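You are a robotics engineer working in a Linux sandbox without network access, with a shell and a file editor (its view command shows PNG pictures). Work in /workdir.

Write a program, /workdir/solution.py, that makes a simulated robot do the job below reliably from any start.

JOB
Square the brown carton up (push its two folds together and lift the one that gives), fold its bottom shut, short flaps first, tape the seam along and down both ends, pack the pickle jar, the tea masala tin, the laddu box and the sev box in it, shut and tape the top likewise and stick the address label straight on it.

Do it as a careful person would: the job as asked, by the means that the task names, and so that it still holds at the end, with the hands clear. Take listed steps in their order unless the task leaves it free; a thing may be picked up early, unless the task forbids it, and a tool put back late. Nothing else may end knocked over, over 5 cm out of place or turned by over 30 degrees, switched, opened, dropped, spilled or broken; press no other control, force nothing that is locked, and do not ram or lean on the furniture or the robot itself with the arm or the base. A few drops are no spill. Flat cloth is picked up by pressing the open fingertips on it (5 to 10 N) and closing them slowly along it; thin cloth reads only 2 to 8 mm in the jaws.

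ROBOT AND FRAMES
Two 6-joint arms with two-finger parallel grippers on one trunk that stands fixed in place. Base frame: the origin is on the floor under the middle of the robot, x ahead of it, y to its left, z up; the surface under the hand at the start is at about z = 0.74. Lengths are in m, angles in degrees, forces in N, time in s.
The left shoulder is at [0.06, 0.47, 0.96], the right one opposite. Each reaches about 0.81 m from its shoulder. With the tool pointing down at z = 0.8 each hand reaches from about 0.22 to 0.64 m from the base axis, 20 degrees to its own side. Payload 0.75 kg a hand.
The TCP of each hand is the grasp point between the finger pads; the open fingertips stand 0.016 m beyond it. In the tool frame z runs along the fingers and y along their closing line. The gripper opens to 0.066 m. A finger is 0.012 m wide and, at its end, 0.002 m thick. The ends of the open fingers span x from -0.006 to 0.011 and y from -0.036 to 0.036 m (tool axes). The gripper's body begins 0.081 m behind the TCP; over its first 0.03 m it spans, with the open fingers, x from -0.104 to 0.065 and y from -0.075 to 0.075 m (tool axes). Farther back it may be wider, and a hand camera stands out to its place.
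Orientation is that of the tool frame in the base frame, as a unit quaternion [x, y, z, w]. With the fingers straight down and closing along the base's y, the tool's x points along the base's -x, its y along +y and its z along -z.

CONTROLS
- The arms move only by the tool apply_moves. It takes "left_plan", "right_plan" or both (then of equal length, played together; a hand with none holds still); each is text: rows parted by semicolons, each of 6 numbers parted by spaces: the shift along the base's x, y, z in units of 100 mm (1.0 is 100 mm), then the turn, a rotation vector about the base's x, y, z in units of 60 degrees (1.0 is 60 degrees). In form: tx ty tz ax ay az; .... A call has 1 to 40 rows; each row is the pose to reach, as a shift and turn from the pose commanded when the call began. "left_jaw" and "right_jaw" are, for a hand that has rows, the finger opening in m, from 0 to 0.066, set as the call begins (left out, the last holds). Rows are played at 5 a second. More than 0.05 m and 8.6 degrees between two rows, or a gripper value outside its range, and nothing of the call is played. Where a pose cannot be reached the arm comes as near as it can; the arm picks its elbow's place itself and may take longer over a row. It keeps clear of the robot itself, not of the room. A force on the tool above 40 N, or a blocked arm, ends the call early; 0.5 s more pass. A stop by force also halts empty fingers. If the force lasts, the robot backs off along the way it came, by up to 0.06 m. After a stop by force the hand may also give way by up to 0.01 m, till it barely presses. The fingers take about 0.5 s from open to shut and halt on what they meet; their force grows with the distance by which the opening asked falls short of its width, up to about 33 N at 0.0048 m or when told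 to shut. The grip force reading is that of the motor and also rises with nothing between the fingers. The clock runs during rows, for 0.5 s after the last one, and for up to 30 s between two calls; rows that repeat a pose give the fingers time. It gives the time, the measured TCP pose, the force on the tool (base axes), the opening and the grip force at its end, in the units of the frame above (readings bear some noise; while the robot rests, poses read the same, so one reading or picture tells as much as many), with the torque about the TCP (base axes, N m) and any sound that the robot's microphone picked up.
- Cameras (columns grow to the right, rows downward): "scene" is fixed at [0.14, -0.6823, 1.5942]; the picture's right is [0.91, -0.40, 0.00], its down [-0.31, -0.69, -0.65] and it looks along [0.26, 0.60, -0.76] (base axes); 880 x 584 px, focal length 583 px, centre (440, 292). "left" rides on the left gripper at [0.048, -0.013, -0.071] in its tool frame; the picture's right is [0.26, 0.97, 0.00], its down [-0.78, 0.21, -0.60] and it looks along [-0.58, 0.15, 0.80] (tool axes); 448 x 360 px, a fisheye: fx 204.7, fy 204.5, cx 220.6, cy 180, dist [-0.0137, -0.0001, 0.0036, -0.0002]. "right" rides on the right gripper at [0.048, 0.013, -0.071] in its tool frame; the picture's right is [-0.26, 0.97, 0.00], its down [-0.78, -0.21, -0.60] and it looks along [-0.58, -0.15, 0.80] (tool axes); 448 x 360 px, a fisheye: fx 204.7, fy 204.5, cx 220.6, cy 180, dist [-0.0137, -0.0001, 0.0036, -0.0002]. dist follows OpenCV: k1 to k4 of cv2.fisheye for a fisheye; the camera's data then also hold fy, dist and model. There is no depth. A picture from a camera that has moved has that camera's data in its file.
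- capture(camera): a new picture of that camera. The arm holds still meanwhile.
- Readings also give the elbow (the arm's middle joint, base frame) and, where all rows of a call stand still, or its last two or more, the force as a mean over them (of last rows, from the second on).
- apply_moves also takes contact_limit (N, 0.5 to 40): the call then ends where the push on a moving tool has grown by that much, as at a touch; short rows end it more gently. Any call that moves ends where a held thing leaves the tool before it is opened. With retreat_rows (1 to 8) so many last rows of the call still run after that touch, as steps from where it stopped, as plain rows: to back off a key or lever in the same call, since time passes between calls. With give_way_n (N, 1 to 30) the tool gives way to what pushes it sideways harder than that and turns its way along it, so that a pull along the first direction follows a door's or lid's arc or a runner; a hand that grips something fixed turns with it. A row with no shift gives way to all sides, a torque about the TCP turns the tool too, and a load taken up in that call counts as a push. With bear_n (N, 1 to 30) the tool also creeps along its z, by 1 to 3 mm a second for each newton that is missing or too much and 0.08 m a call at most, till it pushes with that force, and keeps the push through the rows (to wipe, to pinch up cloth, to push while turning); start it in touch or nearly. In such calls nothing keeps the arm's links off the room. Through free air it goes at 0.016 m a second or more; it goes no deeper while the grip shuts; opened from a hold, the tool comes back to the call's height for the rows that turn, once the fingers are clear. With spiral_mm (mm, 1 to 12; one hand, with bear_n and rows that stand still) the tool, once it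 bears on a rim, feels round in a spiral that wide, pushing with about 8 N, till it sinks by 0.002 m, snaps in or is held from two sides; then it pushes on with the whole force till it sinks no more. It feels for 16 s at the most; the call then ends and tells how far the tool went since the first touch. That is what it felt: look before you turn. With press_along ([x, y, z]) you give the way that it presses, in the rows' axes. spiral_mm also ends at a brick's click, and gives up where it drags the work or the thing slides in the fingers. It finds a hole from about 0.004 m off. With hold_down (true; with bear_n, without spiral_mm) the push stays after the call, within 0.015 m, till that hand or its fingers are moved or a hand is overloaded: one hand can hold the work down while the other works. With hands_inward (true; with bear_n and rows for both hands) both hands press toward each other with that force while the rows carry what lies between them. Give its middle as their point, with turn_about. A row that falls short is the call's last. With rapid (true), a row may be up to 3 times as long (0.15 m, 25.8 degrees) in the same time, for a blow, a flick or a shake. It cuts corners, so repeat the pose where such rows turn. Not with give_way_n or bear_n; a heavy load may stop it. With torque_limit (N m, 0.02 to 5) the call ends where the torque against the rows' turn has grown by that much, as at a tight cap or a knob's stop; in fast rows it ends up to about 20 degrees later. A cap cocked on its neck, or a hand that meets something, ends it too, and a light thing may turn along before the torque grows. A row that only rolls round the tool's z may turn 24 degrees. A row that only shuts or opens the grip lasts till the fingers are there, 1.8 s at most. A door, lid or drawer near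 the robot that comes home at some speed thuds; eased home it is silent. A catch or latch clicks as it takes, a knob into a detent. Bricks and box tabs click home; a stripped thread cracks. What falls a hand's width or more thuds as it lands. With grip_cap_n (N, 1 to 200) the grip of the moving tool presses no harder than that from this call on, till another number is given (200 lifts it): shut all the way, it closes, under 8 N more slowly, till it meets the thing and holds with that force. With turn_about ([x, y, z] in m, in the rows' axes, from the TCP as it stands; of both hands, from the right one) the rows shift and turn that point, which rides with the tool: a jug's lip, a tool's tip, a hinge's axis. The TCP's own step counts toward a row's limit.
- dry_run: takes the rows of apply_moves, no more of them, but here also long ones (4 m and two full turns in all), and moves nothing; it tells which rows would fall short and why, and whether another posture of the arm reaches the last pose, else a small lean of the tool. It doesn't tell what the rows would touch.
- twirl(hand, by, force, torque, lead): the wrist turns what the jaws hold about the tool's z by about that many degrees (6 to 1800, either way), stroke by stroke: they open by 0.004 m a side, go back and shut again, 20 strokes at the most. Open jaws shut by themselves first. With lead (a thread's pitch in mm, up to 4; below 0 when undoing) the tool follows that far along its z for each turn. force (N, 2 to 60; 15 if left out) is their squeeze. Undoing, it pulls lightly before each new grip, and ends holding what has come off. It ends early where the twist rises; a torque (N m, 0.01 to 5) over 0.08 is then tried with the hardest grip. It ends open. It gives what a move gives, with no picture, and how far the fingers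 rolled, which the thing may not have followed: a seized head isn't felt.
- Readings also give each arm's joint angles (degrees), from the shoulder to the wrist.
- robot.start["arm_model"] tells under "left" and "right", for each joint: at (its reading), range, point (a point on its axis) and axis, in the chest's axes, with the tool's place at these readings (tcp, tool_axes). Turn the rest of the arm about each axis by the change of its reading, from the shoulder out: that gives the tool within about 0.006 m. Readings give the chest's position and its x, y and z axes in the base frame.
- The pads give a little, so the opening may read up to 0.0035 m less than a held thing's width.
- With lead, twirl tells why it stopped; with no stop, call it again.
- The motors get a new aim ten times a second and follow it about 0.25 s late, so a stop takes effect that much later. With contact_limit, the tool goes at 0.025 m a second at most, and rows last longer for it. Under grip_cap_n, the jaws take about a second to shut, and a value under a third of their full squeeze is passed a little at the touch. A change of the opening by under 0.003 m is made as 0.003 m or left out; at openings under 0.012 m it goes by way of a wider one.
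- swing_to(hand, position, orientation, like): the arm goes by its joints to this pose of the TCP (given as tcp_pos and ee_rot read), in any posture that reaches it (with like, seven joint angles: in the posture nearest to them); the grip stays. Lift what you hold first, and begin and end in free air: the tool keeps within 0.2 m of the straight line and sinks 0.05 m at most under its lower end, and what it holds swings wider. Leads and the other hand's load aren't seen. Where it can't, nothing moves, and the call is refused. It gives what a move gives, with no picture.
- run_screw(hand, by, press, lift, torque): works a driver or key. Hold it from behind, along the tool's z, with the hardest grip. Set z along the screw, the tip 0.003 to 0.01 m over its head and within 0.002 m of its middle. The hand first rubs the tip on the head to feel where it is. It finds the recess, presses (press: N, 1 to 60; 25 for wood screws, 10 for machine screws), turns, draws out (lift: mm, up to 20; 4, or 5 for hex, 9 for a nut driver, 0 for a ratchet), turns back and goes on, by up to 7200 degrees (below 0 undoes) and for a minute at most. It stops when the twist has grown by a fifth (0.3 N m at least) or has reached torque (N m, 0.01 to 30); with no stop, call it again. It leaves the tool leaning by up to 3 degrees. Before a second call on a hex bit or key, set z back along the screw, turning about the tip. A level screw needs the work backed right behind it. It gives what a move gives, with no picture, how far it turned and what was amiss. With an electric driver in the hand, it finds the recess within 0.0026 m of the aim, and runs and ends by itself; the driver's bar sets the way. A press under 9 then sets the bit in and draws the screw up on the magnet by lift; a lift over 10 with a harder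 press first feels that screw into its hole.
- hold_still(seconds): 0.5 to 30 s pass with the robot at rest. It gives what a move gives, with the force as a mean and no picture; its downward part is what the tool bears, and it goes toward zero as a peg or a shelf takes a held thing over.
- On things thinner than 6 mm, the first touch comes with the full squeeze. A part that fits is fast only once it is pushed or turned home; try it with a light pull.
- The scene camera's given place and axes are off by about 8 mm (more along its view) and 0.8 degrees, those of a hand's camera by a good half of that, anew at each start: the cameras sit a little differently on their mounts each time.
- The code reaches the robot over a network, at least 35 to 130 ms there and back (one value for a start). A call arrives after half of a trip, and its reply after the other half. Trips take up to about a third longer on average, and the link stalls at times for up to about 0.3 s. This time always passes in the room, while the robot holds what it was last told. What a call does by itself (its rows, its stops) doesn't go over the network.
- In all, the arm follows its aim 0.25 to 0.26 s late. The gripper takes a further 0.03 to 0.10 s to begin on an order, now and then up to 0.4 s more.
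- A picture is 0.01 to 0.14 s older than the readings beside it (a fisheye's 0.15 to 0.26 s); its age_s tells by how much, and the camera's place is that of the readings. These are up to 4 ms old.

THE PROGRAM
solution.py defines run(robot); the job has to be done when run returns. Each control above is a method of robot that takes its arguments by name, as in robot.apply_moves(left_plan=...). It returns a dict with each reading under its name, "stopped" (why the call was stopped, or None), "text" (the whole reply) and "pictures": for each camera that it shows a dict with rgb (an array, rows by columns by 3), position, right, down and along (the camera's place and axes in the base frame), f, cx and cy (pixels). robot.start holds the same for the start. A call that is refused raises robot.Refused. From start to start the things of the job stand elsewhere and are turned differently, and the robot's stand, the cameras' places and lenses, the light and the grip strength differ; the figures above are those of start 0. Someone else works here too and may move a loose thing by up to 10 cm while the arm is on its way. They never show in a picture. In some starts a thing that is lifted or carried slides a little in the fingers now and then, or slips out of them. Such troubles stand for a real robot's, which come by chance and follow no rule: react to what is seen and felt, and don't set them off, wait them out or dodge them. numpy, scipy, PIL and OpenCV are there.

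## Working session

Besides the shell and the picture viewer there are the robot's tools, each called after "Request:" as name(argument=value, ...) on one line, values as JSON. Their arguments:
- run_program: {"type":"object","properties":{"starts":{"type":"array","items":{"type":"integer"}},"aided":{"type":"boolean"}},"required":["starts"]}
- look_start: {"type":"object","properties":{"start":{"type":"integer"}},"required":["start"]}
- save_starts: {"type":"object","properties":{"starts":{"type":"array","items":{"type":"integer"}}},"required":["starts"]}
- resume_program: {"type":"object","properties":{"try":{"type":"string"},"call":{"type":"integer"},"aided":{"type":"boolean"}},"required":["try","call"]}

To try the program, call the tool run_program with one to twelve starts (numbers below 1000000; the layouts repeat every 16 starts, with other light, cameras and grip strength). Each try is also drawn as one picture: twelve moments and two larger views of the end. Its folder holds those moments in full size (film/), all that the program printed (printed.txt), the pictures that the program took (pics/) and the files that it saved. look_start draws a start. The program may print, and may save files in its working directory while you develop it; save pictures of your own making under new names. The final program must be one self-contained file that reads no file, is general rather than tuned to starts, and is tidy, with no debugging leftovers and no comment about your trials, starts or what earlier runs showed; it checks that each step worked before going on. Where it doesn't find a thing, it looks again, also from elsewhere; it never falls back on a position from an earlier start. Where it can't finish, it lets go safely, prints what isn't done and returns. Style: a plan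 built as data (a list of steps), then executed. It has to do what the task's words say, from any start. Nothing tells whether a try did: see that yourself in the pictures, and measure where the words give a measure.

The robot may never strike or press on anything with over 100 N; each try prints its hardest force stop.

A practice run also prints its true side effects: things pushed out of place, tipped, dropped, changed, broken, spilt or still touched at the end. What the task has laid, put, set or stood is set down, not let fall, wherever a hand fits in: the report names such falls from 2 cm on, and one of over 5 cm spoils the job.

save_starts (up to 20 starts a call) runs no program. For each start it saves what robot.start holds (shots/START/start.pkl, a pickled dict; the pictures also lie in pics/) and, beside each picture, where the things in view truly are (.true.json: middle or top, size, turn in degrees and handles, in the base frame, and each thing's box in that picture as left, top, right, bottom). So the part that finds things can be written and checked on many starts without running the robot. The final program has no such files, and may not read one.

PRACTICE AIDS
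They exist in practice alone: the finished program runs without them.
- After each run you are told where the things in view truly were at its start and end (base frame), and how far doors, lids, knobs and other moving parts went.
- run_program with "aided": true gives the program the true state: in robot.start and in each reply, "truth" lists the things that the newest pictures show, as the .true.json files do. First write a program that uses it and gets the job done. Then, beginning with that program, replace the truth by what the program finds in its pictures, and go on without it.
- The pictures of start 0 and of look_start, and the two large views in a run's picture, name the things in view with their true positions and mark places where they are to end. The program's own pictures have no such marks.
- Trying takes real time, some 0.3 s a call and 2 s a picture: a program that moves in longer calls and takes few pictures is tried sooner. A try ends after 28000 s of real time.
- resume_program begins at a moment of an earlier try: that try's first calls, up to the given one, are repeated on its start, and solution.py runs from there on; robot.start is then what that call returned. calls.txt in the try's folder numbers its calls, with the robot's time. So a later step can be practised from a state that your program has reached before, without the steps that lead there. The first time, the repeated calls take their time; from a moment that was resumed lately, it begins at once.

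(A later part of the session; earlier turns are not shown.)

```bash
cd /workdir; ls; wc -l src/*.py dev/*.py
```

```text
dev
old
pics
runs
shots
solution.py
src
start0
tmp
   234 src/a_base.py
   118 src/b_arm.py
   257 src/c_rig.py
   134 src/d_sight.py
   134 src/e_flat.py
    86 src/f_carton.py
    70 src/g_things.py
   158 src/h_job.py
   139 src/i_square.py
    85 src/j_carry.py
   119 src/k_flaps.py
   148 src/l_tape.py
   134 src/m_pack.py
    66 src/z_plan.py
    39 dev/fake.py
   194 dev/harness.py
    15 dev/lay2.py
    12 dev/mk.py
    19 dev/show.py
    17 dev/t_things.py
    61 dev/util.py
  2239 total
```

```bash
cd /workdir; cat src/a_base.py src/b_arm.py
```

```text
"""Squares up a flat carton, tapes its bottom, packs it, tapes its top and labels it."""
from collections import namedtuple
from functools import cached_property
from itertools import product

import cv2
import numpy as np
from scipy import ndimage
from scipy.optimize import least_squares
from scipy.spatial.transform import Rotation

TABLE = 0.74
X, Y, Z = np.eye(3)
HANDS = ("left", "right")


class Failure(Exception):
    """A step did not work and could not be put right."""


# ---------------------------------------------------------------- geometry

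def vec(*values):
    return np.array(values, float)


def unit(v):
    return np.asarray(v, float) / np.linalg.norm(v)


def cos_sin(degrees):
    return np.cos(np.radians(degrees)), np.sin(np.radians(degrees))


def ramp(value, low, high):
    return np.clip((value - low) / (high - low), 0, 1)


def rotation(vector):
    return cv2.Rodrigues(np.array(vector, float))[0]


def turn(axis, degrees):
    return rotation(unit(axis) * np.radians(degrees))


def rotvec(matrix):
    return Rotation.from_matrix(matrix).as_rotvec()


def wrap(degrees, period=360.0):
    return (degrees + period / 2) % period - period / 2


def heading(v):
    return np.degrees(np.arctan2(v[1], v[0]))


class Pose:
    """A rigid frame: origin p and axes R (columns)."""

    def __init__(self, p=(0, 0, 0), R=None):
        self.p = np.array(p, float)
        self.R = np.eye(3) if R is None else np.array(R, float)

    def __matmul__(self, other):
        if isinstance(other, Pose):
            return Pose(self.p + self.R @ other.p, self.R @ other.R)
        return np.asarray(other, float) @ self.R.T + self.p

    def inv(self):
        return Pose(-self.R.T @ self.p, self.R.T)

    def shifted(self, by):
        return Pose(self.p + by, self.R)

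    def ahead(self, distance):
        return Pose(self.p + distance * self.R[:, 2], self.R)

    def turned(self, axis, degrees, about=None):
        about = self.p if about is None else about
        R = turn(axis, degrees)
        return Pose(about + R @ (self.p - about), R @ self.R)

    def nudged(self, six):
        return Pose(self.p + six[:3], rotation(six[3:6]) @ self.R)

    def to(self, other):
        return np.r_[other.p - self.p, rotvec(other.R @ self.R.T)]

    def gap(self, other):
        six = self.to(other)
        return np.linalg.norm(six[:3]), np.degrees(np.linalg.norm(six[3:]))


def flat_pose(x, y, yaw, z=TABLE):
    return Pose((x, y, z), turn(Z, yaw))


def tool(point, along, closing):
    """The tool frame at a point, its fingers along one direction and closing along another."""
    z = unit(along)
    y = unit(closing - np.dot(closing, z) * z)
    return Pose(point, np.column_stack([np.cross(y, z), y, z]))


class Solid:
    """A block, or a cylinder about its z, and the colour by which it is known in pictures."""

    SQUARE = np.array([(1, 1), (-1, 1), (-1, -1), (1, -1)])
    CIRCLE = 1.008 * np.column_stack(cos_sin(np.arange(0, 360, 18)))

    def __init__(self, pose, half, cylinder=False, colour=None):
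        self.pose, self.half, self.cylinder, self.colour = pose, np.array(half, float), cylinder, colour

    def placed(self, pose):
        return Solid(pose @ self.pose, self.half, self.cylinder, self.colour)

    def ring(self):
        """The corners of its cross-section."""
        return self.half[:2] * (self.CIRCLE if self.cylinder else self.SQUARE)

    def corners(self):
        ring = self.ring()
        return self.pose @ np.column_stack([np.tile(ring, (2, 1)), np.repeat([-self.half[2], self.half[2]], len(ring))])

    def distance(self, points):
        local = np.abs((points - self.pose.p) @ self.pose.R)
        if self.cylinder:
            local[..., 0], local[..., 1] = np.hypot(local[..., 0], local[..., 1]), 0
        out = local - self.half
        return np.linalg.norm(np.maximum(out, 0), axis=-1) + np.minimum(out.max(-1), 0)

    def range(self, eye, rays):
        """How far each ray from the eye runs till it meets the solid."""
        half = self.half * ((0.85, 0.85, 1) if self.cylinder else 1)
        start, along = self.pose.inv() @ eye, rays @ self.pose.R + 1e-12
        crossings = np.stack([-half - start, half - start])[:, None] / along
        enter, leave = crossings.min(0).max(-1), crossings.max(0).min(-1)
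        return np.where((enter < leave) & (enter > 0), enter, np.inf)

    def outline(self, eye, pitch):
        """Marks, in the solid's own frame, along the edges that bound it as it is seen from the eye."""
        ring, height, eye = self.ring(), self.half[2], self.pose.inv() @ eye
        sides = np.roll(ring, -1, 0) - ring
        facing = ((eye[:2] - ring) * sides[:, ::-1]) @ (1, -1) > 0
        edges = [(vec(*corner, end * height), vec(*side, 0)) for end in (-1, 1)
                 for corner, side, seen in zip(ring, sides, facing) if seen != (end * eye[2] > height)]
        edges += [(vec(*corner, -height), 2 * height * Z) for corner in ring[facing != np.roll(facing, 1)]]
        marks = []
        for start, run in edges:
            length = np.linalg.norm(run)
            count = int(length / pitch + 1) if length > 0.005 else 0
            marks += [(point, run / length, -point) for point in start + np.outer(np.arange(count) + 0.5, run) / max(count, 1)]
        return np.array(marks).reshape(-1, 3, 3)


def block(middle, size, colour=None):
    return Solid(Pose(middle), np.array(size) / 2, colour=colour)


def drum(middle, radius, height, colour=None):
    return Solid(Pose(middle), (radius, radius, height / 2), True, colour)


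# ---------------------------------------------------------------- cameras

class View:
    """A picture with its lens and the pose of its camera."""

    def __init__(self, picture):
        self.rgb = np.asarray(picture["rgb"])
        axes = np.column_stack([picture["right"], picture["down"], picture["along"]])
        self.pose = Pose(picture["position"], Rotation.from_matrix(axes).as_matrix())
        self.focal = vec(picture["f"], picture.get("fy", picture["f"]))
        self.centre = vec(picture["cx"], picture["cy"]) - 0.5
        self.dist = np.asarray(picture["dist"]) if picture.get("model") == "fisheye" else None
        rim = cv2.morphologyEx((self.rgb.max(2) < 14).astype(np.uint8), cv2.MORPH_OPEN, np.ones((9, 9), np.uint8))
        self.hidden = cv2.dilate(np.pad(rim[1:-1, 1:-1], 1, constant_values=1), np.ones((7, 7), np.uint8))
        self.evidences = {}

    @cached_property
    def colours(self):
        return colour_maps(self.rgb)

    def evidence(self, colour):
        """At half size: above 0 where the picture has that colour, below it where not, and about 0 where it is hidden."""
        if colour not in self.evidences:
            likeness = self.colours[colour]
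            if colour in ("pink", "blue", "green", "white"):
                likeness = np.maximum(likeness, ndimage.binary_fill_holes(ndimage.binary_closing(likeness > 0.4, iterations=2)))
            full = np.where(self.hidden, -0.1, np.clip(2.5 * likeness - 0.7, -0.7, 1)).astype(np.float32)
            self.evidences[colour] = cv2.resize(full, None, fx=0.5, fy=0.5, interpolation=cv2.INTER_AREA)
        return self.evidences[colour]

    def shows(self, pixels):
        return sample(self.hidden, pixels) == 0

    def hide(self, balls):
        """Marks the part of the picture that balls (x, y, z and radius) cover as hidden."""
        for *middle, radius in balls:
            ray = middle - self.pose.p
            distance = np.linalg.norm(ray)
            if distance > 1.2 * radius and ray @ self.pose.R[:, 2] > 0:
                across = tool(middle, ray, np.cross(ray, vec(0.36, 0.48, 0.8)))
                rim = across @ np.column_stack([Solid.CIRCLE * radius / np.sqrt(1 - (radius / distance) ** 2), np.zeros(20)])
                cv2.fillPoly(self.hidden, [np.clip(self.project(rim), -3e3, 3e3).round().astype(np.int32)], 1)

    def _bend(self, angle):
        return angle * (1 + sum(k * angle ** (2 * i + 2) for i, k in enumerate(self.dist)))

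    def project(self, points, pose=None):
        q = (pose or self.pose).inv() @ points
        if self.dist is None:
            return q[..., :2] / np.maximum(q[..., 2:], 1e-3) * self.focal + self.centre
        r = np.maximum(np.linalg.norm(q[..., :2], axis=-1, keepdims=True), 1e-9)
        angle = np.minimum(np.arctan2(r, q[..., 2:]), 1.7)
        return q[..., :2] / r * self._bend(angle) * self.focal + self.centre

    def rays(self, pixels):
        m = (np.asarray(pixels, float) - self.centre) / self.focal
        if self.dist is None:
            d = np.concatenate([m, np.ones_like(m[..., :1])], -1)
        else:
            r = np.maximum(np.linalg.norm(m, axis=-1, keepdims=True), 1e-9)
            angle = r.copy()
            for _ in range(5):
                angle += r - self._bend(angle)
            d = np.concatenate([m / r * np.sin(angle), np.cos(angle)], -1)
        return (d / np.linalg.norm(d, axis=-1, keepdims=True)) @ self.pose.R.T

    def on_level(self, pixels, z):
        d = self.rays(pixels)
        return self.pose.p + d * (z - self.pose.p[2]) / np.minimum(d[..., 2:], -1e-3)


# ---------------------------------------------------------------- arms

UPPER_ARM, FOREARM, HAND_LENGTH = vec(0.05955, 0, 0.3), 0.3, 0.1997
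JOINT_RANGE = np.array([[-175, 175], [-104, 70], [2, 178], [-175, 175], [-105, 126], [-175, 175]], float)
TOOL_AXES = np.column_stack([-Z, Y, X])
SIDE = {"left": 1.0, "right": -1.0}
HAND_CORNERS = np.array([(x, y, z) for x in (-0.104, 0.065) for y in (-0.075, 0.075) for z in (-0.081, -0.16)]
                        + [(0, -0.036, 0.016), (0, 0.036, 0.016)])


def other(hand):
    return HANDS[1 - HANDS.index(hand)]


def shoulder(hand):
    return vec(0.06, 0.47 * SIDE[hand], 0.96)


def chain(hand, q):
    """The points and axes of the six joints, and the tool's pose, at joint angles q."""
    s = -SIDE[hand]
    R = turn(Z, s * q[0])
    axes = [s * Z, R[:, 1], R[:, 1]]
    R = R @ turn(Y, q[1])
    elbow = shoulder(hand) + R @ UPPER_ARM
    R = R @ turn(Y, q[2] - 90)
    wrist = elbow + FOREARM * R[:, 0]
    axes.append(s * R[:, 0])
    R = R @ turn(X, s * q[3])
    axes.append(R[:, 1])
    R = R @ turn(Y, q[4]) @ turn(X, s * q[5])
    axes.append(s * R[:, 0])
    points = np.array([shoulder(hand)] * 2 + [elbow] + [wrist] * 3)
    return points, np.array(axes), Pose(wrist + HAND_LENGTH * R[:, 0], R @ TOOL_AXES)


def joints_for(hand, pose):
    """Joint angles for a tool pose, with the wrist bent forward, and the reach to spare."""
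    s = -SIDE[hand]
    d = pose.p - HAND_LENGTH * pose.R[:, 2] - shoulder(hand)
    upper = np.linalg.norm(UPPER_ARM)
    spare = upper + FOREARM - np.linalg.norm(d)
    span = min(np.linalg.norm(d), upper + FOREARM - 1e-6)
    lean = np.degrees(np.arctan2(UPPER_ARM[0], UPPER_ARM[2]))
    rise = np.degrees(np.arctan2(d[2], np.hypot(d[0], d[1])))
    at_shoulder = np.degrees(np.arccos((upper ** 2 + span ** 2 - FOREARM ** 2) / (2 * upper * span)))
    at_elbow = np.degrees(np.arccos((upper ** 2 + FOREARM ** 2 - span ** 2) / (2 * upper * FOREARM)))
    arm = [s * heading(d), 90 - rise - at_shoulder - lean, 180 - at_elbow + lean]
    W = (turn(Z, heading(d)) @ turn(Y, arm[1] + arm[2] - 90)).T @ pose.R @ TOOL_AXES.T
    roll, twist = np.degrees(np.arctan2(W[1, 0], -W[2, 0])), np.degrees(np.arctan2(W[0, 1], W[0, 2]))
    bend = np.degrees(np.arccos(np.clip(W[0, 0], -1, 1)))
    return vec(*arm, s * roll, bend, s * twist), spare


def jacobian(hand, q, point=None):
    """How a point of the tool shifts and turns per degree of each joint."""
    points, axes, pose = chain(hand, q)
    return np.radians(np.c_[np.cross(axes, (pose.p if point is None else point) - points), axes].T)


class ArmErrors:
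    """What lies between an arm's readings and the truth: the joints' zeros and the camera's seat."""

    SPREAD = np.r_[1.5, 0.4, 0.6, 3.0, 3.0, 4.0, [0.004] * 3, [0.008] * 3]

    def __init__(self, hand, values=None):
        self.hand = hand
        self.values = np.zeros(12) if values is None else values

    def true_pose(self, read, q):
        return chain(self.hand, q + self.values[:6])[2] @ chain(self.hand, q)[2].inv() @ read

    def read_pose(self, pose, q):
        return chain(self.hand, q - self.values[:6])[2] @ chain(self.hand, q)[2].inv() @ pose

    def true_camera(self, read, q):
        nominal = chain(self.hand, q)[2]
        return chain(self.hand, q + self.values[:6])[2] @ (nominal.inv() @ read).nudged(self.values[6:])


# ---------------------------------------------------------------- room to move

FINGER_BALLS = [(0.002, 0.001, 0.012, 0.005)] + [
    (side * x, y, z, radius) for side in (-1, 1) for x, y, z, radius in
    ((0.005, 0.004, 0.0, 0.006), (0.01, 0.007, -0.017, 0.009), (0.016, 0.011, -0.04, 0.012), (0.014, 0.012, -0.063, 0.014))]
BODY_BALLS = ([(x, y, -0.098, 0.018) for x in (-0.012, 0.012) for y in (-0.058, -0.03, 0, 0.03, 0.058)]
              + [(0, 0, -0.125, 0.035), (0, 0, -0.16, 0.037), (0, 0, -0.2, 0.044)] + [(-0.045, 0, -0.125, 0.02)]
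              + [(-0.081, y, z, 0.023) for y in (-0.008, 0.008) for z in (-0.104, -0.135)])
FINGERS = 2 * len(FINGER_BALLS)


def hand_balls(hand, width):
    """Balls (x, y, z and radius, in the tool's frame) that cover a hand; those of the fingers come first."""
    fingers = [(x, side * (y + width / 2), z, radius) for side in (-1, 1) for x, y, z, radius in FINGER_BALLS]
    return np.array(fingers + BODY_BALLS + [(0.05, -0.013 * SIDE[hand], z, 0.017) for z in (-0.083, -0.1)])


def arm_balls(hand, q, on_tool):
    points, _, pose = chain(hand, q)
    links = [(*(points[0] + t * (points[2] - points[0])), 0.045) for t in (0.6, 0.8, 1.0)]
    links += [(*(points[2] + t * (points[3] - points[2])), 0.036) for t in np.arange(1, 7) / 7]
    return np.r_[np.c_[pose @ on_tool[:, :3], on_tool[:, 3]], links]


def apart(a, b):
    """The least gap between two sets of balls, or between each pair of two series of sets."""
    gaps = np.linalg.norm(a[..., :, None, :3] - b[..., None, :, :3], axis=-1) - a[..., :, None, 3] - b[..., None, :, 3]
    return gaps.min((-1, -2))


def ease(hand, poses):
    """The joint angles along poses, and how far they keep from all limits, reckoned as a length."""
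    angles, spare = (np.array(part) for part in zip(*(joints_for(hand, pose) for pose in poses)))
    limits = min((angles - JOINT_RANGE[:, 0]).min(), (JOINT_RANGE[:, 1] - angles).min(), angles[:, 4].min() - 12) - 3
    leap = 60 - np.abs(np.diff(angles, axis=0)).max(initial=0)
    return angles, min(spare.min() - 0.004, 0.002 * limits, 0.002 * leap)
```

```bash
cd /workdir; cat src/c_rig.py src/d_sight.py
```

```text
def friction_band(q):
    """How far each joint's order must lead its angle, in degrees, to move it backward and forward."""
    lever = (np.linalg.norm(UPPER_ARM) * np.sin(np.radians(q[1] + 11.2)) + FOREARM * np.sin(np.radians(q[1] + q[2]))) / 0.55
    half = vec(0.25, 0.4 + 1.0 * lever, 0.55, 0.22, 0.3, 0.2)
    middle = vec(0, -0.6 * lever, 0, 0, 0, 0)
    return middle - half, middle + half


AMPLE, CRAMPED = 0.02, -0.008

# A part of a hand's way: its poses, the opening of its jaws, the things its fingers may meet and those left out of account.
Leg = namedtuple("Leg", "poses width touch ignore", defaults=[(), ()])


class Rig:
    """Moves the two arms along paths given in true coordinates, and takes pictures."""

    def __init__(self, robot):
        self.robot = robot
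        self.state = robot.start
        self.errors = {hand: ArmErrors(hand) for hand in HANDS}
        self.aim, self.wish, self.lead = {}, {}, {hand: np.zeros(6) for hand in HANDS}
        self.load = {hand: np.zeros((0, 4)) for hand in HANDS}
        self.solids = {"table": [block((0.7, 0, TABLE - 0.1), (1.04, 2.0, 0.2))],
                       "trunk": [block((-0.1, 0, 0.63), (0.55, 1.4, 0.41))],
                       "leaflet": [block((0.1, 0, 0.15), (0.2, 0.5, 0.34)).placed(Pose((0.61, 0, TABLE), turn(Y, 30)))]}
        for hand in HANDS:
            self.sync(hand)

    def read(self, hand):
        return Pose(self.state[hand + "_tcp_pos"], Rotation.from_quat(self.state[hand + "_ee_rot"]).as_matrix())

    def joints(self, hand):
        return np.delete(np.array(self.state[hand + "_joint angles"], float), 2)

    def width(self, hand):
        return self.state[hand + "_width"]

    def force(self, hand):
        return np.array(self.state[hand + "_ft_force"], float)

    def pose(self, hand):
        """Where the tool truly is."""
        return self.errors[hand].true_pose(self.read(hand), self.joints(hand))

    def true_joints(self, hand):
        return self.wish[hand] + self.errors[hand].values[:6]

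    def goal(self, hand):
        """Where the tool was last told to be."""
        return chain(hand, self.true_joints(hand))[2]

    def sync(self, hand):
        """Takes the arm's present place as the one it was told, so that the next move makes up for the rest."""
        self.wish[hand] = joints_for(hand, self.read(hand))[0]
        self.aim[hand] = chain(hand, self.wish[hand] + self.lead[hand])[2]

    def move(self, left=None, right=None, speed=0.12, spin=35.0, jaws=None, rest=0, by_joints=False, free=True,
             **options):
        """Takes the hands through waypoints in step with each other.

        free names the hands that end in free air (True: all that move)."""
        ways = {hand: [way] if isinstance(way, Pose) else list(way)
                for hand, way in zip(HANDS, (left, right)) if way is not None}
        free = list(ways) if free is True else free or ()
        for hand in jaws or ():
            ways.setdefault(hand, [self.goal(hand)])
        count = max(len(way) for way in ways.values())
        ways = {hand: [self.goal(hand)] + way + [way[-1]] * (count - len(way)) for hand, way in ways.items()}
        rows = self._orders(self._paced(ways, min(speed / 5, 0.04), min(spin / 5, 7.0), by_joints))
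        rows += [rows[-1]] * rest
        options.update({hand + "_jaw": float(np.clip(width, 0, 0.066)) for hand, width in (jaws or {}).items()})
        size = int(np.ceil(len(rows) / np.ceil(len(rows) / 40)))
        for first in range(0, len(rows), size):
            self._play(rows[first:first + size], options)
        LOG('   mv', self.robot.n, *[(h[0], (self.goal(h).to(self.pose(h)) * np.repeat([1000, 57.3], 3)).round(0).astype(int).tolist(), self.force(h).round(0).astype(int).tolist()) for h in ways])
        for hand in free:
            self.sync(hand)

    def wait(self, seconds):
        self.state = self.robot.hold_still(seconds=seconds)

    def balls(self, hand, angles=None, width=None):
        """The balls that cover an arm and its load at each of a series of true joint angles."""
        angles = [self.true_joints(hand)] if angles is None else angles
        on_tool = np.r_[hand_balls(hand, self.width(hand) if width is None else width), self.load[hand]]
        return np.array([arm_balls(hand, q, on_tool) for q in angles])

    def gaps(self, balls, touch=(), ignore=()):
        """For each set of balls, its least gap to the things in the room. The fingers may touch some of them."""
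        least = np.full(len(balls), 1.0)
        for name, solids in self.solids.items():
            part = balls[:, FINGERS:] if name in touch else balls
            for solid in solids if name not in ignore else ():
                least = np.minimum(least, (solid.distance(part[..., :3]) - part[..., 3]).min(1))
        return least

    def sweep(self, hand, leg):
        return self.balls(hand, ease(hand, leg.poses)[0], leg.width)

    def room(self, hand, legs, beside=None):
        """The least gap that an arm keeps along legs: to things, to its own limits and to the balls beside it."""
        least = AMPLE
        for leg in legs:
            angles, slack = ease(hand, leg.poses)
            if slack < 0:
                return slack - 0.1
            balls = self.balls(hand, angles, leg.width)
            least = min(least, slack, self.gaps(balls, leg.touch, leg.ignore).min())
            if beside is not None:
                least = min(least, apart(balls[:, None], beside).min() - 0.012)
        return least - 0.002 * np.abs(angles[:, [3, 5]]).max() / 90

    def ranked(self, hand, options, legs, cost=None, beside=None):
        """A hand's options with their worth, best first. legs(hand, *option) gives the way that one stands for."""
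        worths = [self.room(hand, legs(hand, *option), beside) - (cost(*option) if cost else 0) for option in options]
        return [(worths[i], options[i]) for i in np.argsort(worths)[::-1]]

    def choose(self, hand, options, legs, cost=None, beside=None):
        """The option that leaves a hand most room, beside the other arm as it stands or as given."""
        beside = self.balls(other(hand)) if beside is None else beside
        worth, option = self.ranked(hand, list(options), legs, cost, beside)[0]
        LOG('  choose', sys._getframe(1).f_code.co_name, hand, round(worth, 4), option)
        if worth < CRAMPED:
            raise Failure(f"the {hand} hand has no room")
        return option

    def choose_pair(self, options, legs, cost=None):
        """Options for both hands that leave most room, also between the hands on their last legs."""
        options = options if isinstance(options, dict) else dict.fromkeys(HANDS, list(options))
        best = [[(worth, option, self.sweep(hand, legs(hand, *option)[-1]))
                 for worth, option in self.ranked(hand, list(options[hand]), legs, cost)[:30]] for hand in HANDS]

        def least(a, b):
            return min(a[0], b[0], apart(a[2], b[2]).min() - 0.012)
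        pair = max(product(*best), key=lambda pair: least(*pair) + 0.1 * (pair[0][0] + pair[1][0]))
        LOG('  choose', sys._getframe(1).f_code.co_name, round(least(*pair), 4), [(round(p[0], 4), p[1]) for p in pair])
        if least(*pair) < CRAMPED:
            raise Failure("the hands have no room")
        return {hand: choice[1] for hand, choice in zip(HANDS, pair)}

    def travel(self, left=None, right=None, jaws=None, speed=0.25, spin=42.0, rest=0):
        """Takes the hands through free air to poses, round whatever stands in the way."""
        targets = {hand: pose for hand, pose in zip(HANDS, (left, right)) if pose is not None}
        widths = {hand: (jaws or {}).get(hand, self.width(hand)) for hand in HANDS}
        ends = {hand: (self.true_joints(hand), joints_for(hand, targets[hand])[0] if hand in targets
                       else self.true_joints(hand)) for hand in HANDS}
        for routes in self._routes(ends, widths):
            ways = {hand: [chain(hand, q)[2] for q in routes[hand][1:]] for hand in targets}
            return self.move(**ways, jaws=jaws, speed=speed, spin=spin, rest=rest, by_joints=True)
        raise Failure("there is no free way for the " + " and ".join(targets) + " arm")

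    def _routes(self, ends, widths):
        """Series of joint angles from start to end for both arms that keep clear of everything."""
        dice = np.random.default_rng(0)

        def sweep(hand, route):
            share = np.linspace(0, 1, 13)[:, None]
            return self.balls(hand, np.concatenate([a + share * (b - a) for a, b in zip(route, route[1:])]), widths[hand])

        def clear(gaps, *sweeps):
            gone = np.r_[0, np.cumsum(sum(np.linalg.norm(np.diff(balls[:, 0], axis=0), axis=1) for balls in sweeps))]
            first, last = (min(0.7 * gap, gap - 0.003) for gap in gaps[[0, -1]])
            return (gaps >= np.minimum(np.minimum(first + 0.12 * gone, last + 0.12 * (gone[-1] - gone)), 0.022)).all()

        def detours(hand):
            start, end = ends[hand]
            yield [start, start + (end - start) / 3, end + (start - end) / 3, end]
            if np.abs(end - start).max() > 1.0:
                for size in np.linspace(0.03, 0.25, 150):
                    vias = []
                    for q, far in ((start, end), (end, start)):
                        pose = chain(hand, q + dice.uniform(0, 0.3) * (far - q) * dice.integers(2))[2]
                        pose = pose.shifted(size * (dice.normal(size=3) * 0.4 + Z * dice.random())).ahead(-size * dice.random())
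                        angles, slack = ease(hand, [pose])
                        vias += [angles[0]] if slack > 0.004 else []
                    if len(vias) == 2:
                        yield [start, *vias, end]

        found = {hand: [] for hand in HANDS}
        sources = {hand: detours(hand) for hand in HANDS}
        for _ in range(150):
            for hand in HANDS:
                route = next(sources[hand], None)
                balls = None if route is None else sweep(hand, route)
                if route is not None and clear(self.gaps(balls), balls):
                    found[hand].append((route, balls))
                    for partner, others in found[other(hand)][:6]:
                        if clear(apart(balls, others) - 0.015, balls, others):
                            yield {hand: route, other(hand): partner}

    def _paced(self, ways, stride, swing, by_joints):
        """True joint angles at even paces along the ways."""
        dense = {hand: [way[0]] for hand, way in ways.items()}
        for hand, way in ways.items():
            q = self.true_joints(hand)
            for b in way[1:]:
                start, q = q, joints_for(hand, b)[0]
                parts = np.linspace(0, 1, 25)[1:] if by_joints else [1.0]
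                dense[hand] += [chain(hand, start + t * (q - start))[2] if t < 1 else b for t in parts]
        costs = np.max([[max(a.gap(b)[0] / stride, a.gap(b)[1] / swing, 1e-6) for a, b in zip(way, way[1:])]
                        for way in dense.values()], axis=0)
        clock = np.r_[0, np.cumsum(costs)]
        ticks = np.linspace(0, clock[-1], int(np.ceil(clock[-1])) + 1)[1:]
        paces = {hand: [self.true_joints(hand)] for hand in ways}
        for place in np.interp(ticks, clock, np.arange(len(clock))):
            for hand, way in dense.items():
                i = min(int(place), len(way) - 2)
                pose = way[i].nudged((place - i) * way[i].to(way[i + 1]))
                q, spare = joints_for(hand, pose)
                if (spare < 0.004 or (q < JOINT_RANGE[:, 0] + 3).any() or (q > JOINT_RANGE[:, 1] - 3).any()
                        or np.abs(q - paces[hand][-1]).max() > 45):
                    LOG('   path', hand, q.round(0), round(spare, 4))
                    raise Failure(f"the {hand} arm can't follow its path")
                paces[hand].append(q)
        return paces

    def _orders(self, paces):
        """Rows of (pose to order, angles wished, lead), with each joint led by what its friction takes."""
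        rows = [{hand: (self.aim[hand], self.wish[hand], self.lead[hand]) for hand in paces}]
        for k in range(1, len(next(iter(paces.values())))):
            row = {}
            for hand, angles in paces.items():
                wish = angles[k] - self.errors[hand].values[:6]
                lead = np.clip(rows[-1][hand][2] + 4 * (angles[k] - angles[k - 1]), *friction_band(wish))
                row[hand] = (chain(hand, wish + lead)[2], wish, lead)
            last = rows[-1]
            parts = int(np.max([np.array(last[hand][0].gap(row[hand][0])) / (0.048, 8.3) for hand in row])) + 1
            rows += [{hand: (last[hand][0].nudged(t * last[hand][0].to(row[hand][0])), *row[hand][1:]) for hand in row}
                     for t in np.arange(1, parts + 1) / parts]
        return rows[1:]

    def _play(self, rows, options):
        scale = np.repeat([10.0, 3 / np.pi], 3)
        plans = {hand + "_plan": ";".join(" ".join(f"{v:.5f}" for v in self.aim[hand].to(row[hand][0]) * scale)
                                          for row in rows) for hand in rows[0]}
        self.state = self.robot.apply_moves(**plans, **options)
        stopped = self.state["stopped"] or ("out of reach" if "out of reach" in self.state["text"] else None)
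        for hand, last in rows[-1].items():
            self.aim[hand], self.wish[hand], self.lead[hand] = last
            if stopped:
                self.lead[hand] = np.zeros(6)
                self.sync(hand)
        if stopped:
            raise Failure("a move was stopped: " + stopped)

    def view(self, camera):
        view = View(self.robot.capture(camera=camera)["pictures"][camera])
        if camera in HANDS:
            view.read, view.joints = view.pose, self.joints(camera)
            view.pose = self.errors[camera].true_camera(view.read, view.joints)
        for hand in HANDS:
            q = self.joints(hand) + self.errors[hand].values[:6]
            view.hide(arm_balls(hand, q, hand_balls(hand, self.width(hand))) + (0, 0, 0, 0.004))
        return view


# ---------------------------------------------------------------- finding shapes in pictures

def colour_maps(rgb):
    """For each colour that things are known by, how well each pixel shows it, from 0 to 1."""
    smooth = cv2.GaussianBlur(rgb.astype(np.float32), (0, 0), 0.7)
    r, g, b = np.moveaxis(np.log(smooth + 8), 2, 0)
    rg, gb = r - g, g - b
    glare = ramp(smooth[..., 0], 240, 254)
    warmth = 1.5 * rg + gb + 0.12 * glare
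    return {"card": ramp(warmth, 0.02, 0.56) * ramp(gb, 0.62, 0.4) * ramp(rg, 0.75, 0.5) * ramp(gb, -0.02, 0.08),
            "table": ramp(rg, 0.04, 0.0) * ramp(2 * gb - rg, -0.02, 0.08),
            "red": ramp(rg - 0.8 * np.abs(gb), 0.15, 0.7),
            "orange": ramp(gb, 0.2, 0.75) * ramp(rg + 0.15 * glare, 0.05, 0.25),
            "green": ramp(-rg, 0.12, 0.55) * ramp(gb, -0.05, 0.1),
            "pink": ramp(rg - gb, 0.03, 0.35) * ramp(gb, 0.08, -0.02) * ramp(rg, 0.9, 0.6),
            "blue": ramp(b - r, 0.2, 0.8) * ramp(gb, 0.0, -0.15),
            "white": ramp(smooth.min(2), 90, 230),
            "dark": ramp(smooth[..., 0], 150, 60) * ramp(b - r, -0.15, 0.0),
            "light": np.log(smooth.sum(2) + 40)}


def sample(image, pixels):
    return ndimage.map_coordinates(image, [pixels[..., 1], pixels[..., 0]], order=1, mode="nearest")


def placed(marks, pose):
    """Marks (rows of a point, the tangent there and the inward direction) taken into a frame."""
    return np.stack([pose @ marks[:, 0], marks[:, 1] @ pose.R.T, marks[:, 2] @ pose.R.T], 1)


def trace(view, image, marks, reach, kind="fall"):
    """Looks across each mark for a fall of the image toward the outer side, a step either way or a thin valley.

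    Returns the pixel found, the normal there and the strength of the find: 0 if there is none, -1 if it is hidden."""
    at = view.project(marks[:, 0])
    tangent = view.project(marks[:, 0] + 0.001 * marks[:, 1]) - at
    tangent /= np.linalg.norm(tangent, axis=1, keepdims=True) + 1e-9
    normal = tangent[:, ::-1] * vec(1, -1)
    inward = view.project(marks[:, 0] + 0.001 * marks[:, 2]) - at
    normal *= np.where((normal * inward).sum(1) > 0, -1.0, 1.0)[:, None]
    steps = np.arange(-reach - 4, reach + 4.01, 0.5)
    across = at[:, None] + steps[None, :, None] * normal[:, None]
    profile = np.mean([sample(image, across + k * tangent[:, None]) for k in (-2, -1, 0, 1, 2)], axis=0)
    if kind == "valley":
        response = ndimage.gaussian_filter1d(profile, 3.0, order=2, axis=1) * 30
    else:
        response = -ndimage.gaussian_filter1d(profile, 2.0, order=1, axis=1) * 6
        response = np.abs(response) if kind == "step" else response
    weighted = response * (np.abs(steps) <= reach) * (1 - 0.4 * (steps / reach) ** 2)
    best = np.clip(weighted.argmax(1), 1, len(steps) - 2)
    low, mid, high = (response[np.arange(len(best)), best + k] for k in (-1, 0, 1))
    offset = steps[best] + 0.5 * np.clip(0.5 * (low - high) / np.minimum(low - 2 * mid + high, -1e-9), -1, 1)
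    found = at + offset[:, None] * normal
    strength = np.where((mid >= low) & (mid >= high) & view.shows(found), np.maximum(mid, 0), 0.0)
    return found, normal, np.where(view.shows(at), strength, -1.0)


def overlap(views, solids):
    """How much of the pictures the solids account for: pixels of their colour count for them, others against."""
    solids = [solid for solid in solids if solid.colour]
    corners = [solid.corners() for solid in solids]
    colours = list(dict.fromkeys(solid.colour for solid in solids))
    total = 0.0
    for view in views:
        pixels = np.clip(8 * view.project(np.concatenate(corners)) - 4, -3e4, 3e4).astype(np.int32)
        painted = np.zeros(view.evidence(colours[0]).shape, np.uint8)
        for solid, points in zip(solids, np.split(pixels, np.cumsum([len(c) for c in corners]))):
            cv2.fillConvexPoly(painted, cv2.convexHull(points), 1 + colours.index(solid.colour), shift=4)
        total += sum(view.evidence(colour)[painted == 1 + i].sum() for i, colour in enumerate(colours))
    return total


def climb(score, values, steps):
    """Betters the values one at a time, in ever smaller steps."""
    values, best = np.array(values, float), score(values)
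    for size in (1.0, 0.5, 0.25, 0.12):
        for _ in range(8):
            before = best
            for move in np.r_[np.diag(steps), -np.diag(steps)] * size:
                trial = score(values + move)
                if trial > best:
                    values, best = values + move, trial
            if best == before:
                break
    return values, best


def edge_finds(view, solids, reach):
    """Where the picture shows the solids' edges: (solid's index, its marks, pixels, normals, weights) for each."""
    finds = []
    for index, solid in enumerate(solids):
        marks = solid.outline(view.pose.p, 0.008) if solid.colour else []
        if not len(marks):
            continue
        point, tangent, inward = np.moveaxis(placed(marks, solid.pose), 1, 0)
        outward = np.cross(tangent, point - view.pose.p)
        outward *= -np.sign((outward * inward).sum(1, keepdims=True)) / np.linalg.norm(outward, axis=1, keepdims=True)
        rays = point + 0.003 * outward - view.pose.p
        depth = np.linalg.norm(rays, axis=1)
        behind = np.array([each.range(view.pose.p, rays / depth[:, None]) - depth for each in solids])
        alike = behind[[each.colour == solid.colour for each in solids]].min(0)
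        for chosen, image, kind, weight in (
                (np.isinf(alike) & (behind.min(0) > -0.01), view.colours[solid.colour], "fall", 1.0),
                (np.isfinite(alike) & (alike > 0.012), view.colours["light"], "step", 0.5)):
            if chosen.any():
                found, normal, strength = trace(view, image, placed(marks[chosen], solid.pose), reach, kind)
                weights = np.where(strength < 0, np.nan, weight * ramp(strength, 0.03, 0.12))
                finds.append((index, marks[chosen, 0], found, normal, weights))
    return finds


def fit_edges(views, build, values, spread, reaches=(7, 4, 2.5)):
    """Adjusts the values from which solids are built till their edges lie on those in the pictures.

    Returns them, with the share of the edges in sight that were found in place."""
    first, values = np.array(values, float), np.array(values, float)
    for reach in reaches:
        finds = [edge_finds(view, build(values), reach) for view in views]
        if not all(finds):
            return values, 0.0
        found, normal, weights = ([np.concatenate([f[k] for f in each]) for each in finds] for k in (2, 3, 4))
        weights = np.concatenate(weights)

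        def gaps(trial):
            solids = build(trial)
            return np.concatenate([
                ((view.project(np.concatenate([solids[f[0]].pose @ f[1] for f in each])) - pixels) * normals).sum(1)
                for view, each, pixels, normals in zip(views, finds, found, normal)])
        values = least_squares(lambda trial: np.r_[gaps(trial) * np.nan_to_num(weights), (trial - first) / spread],
                               values, loss="cauchy", f_scale=reach / 3, x_scale=spread, max_nfev=8).x
    in_place = (np.abs(gaps(values)) < 2.0) & (weights > 0.2)
    return values, in_place.sum() / max(np.isfinite(weights).sum(), 12)
```

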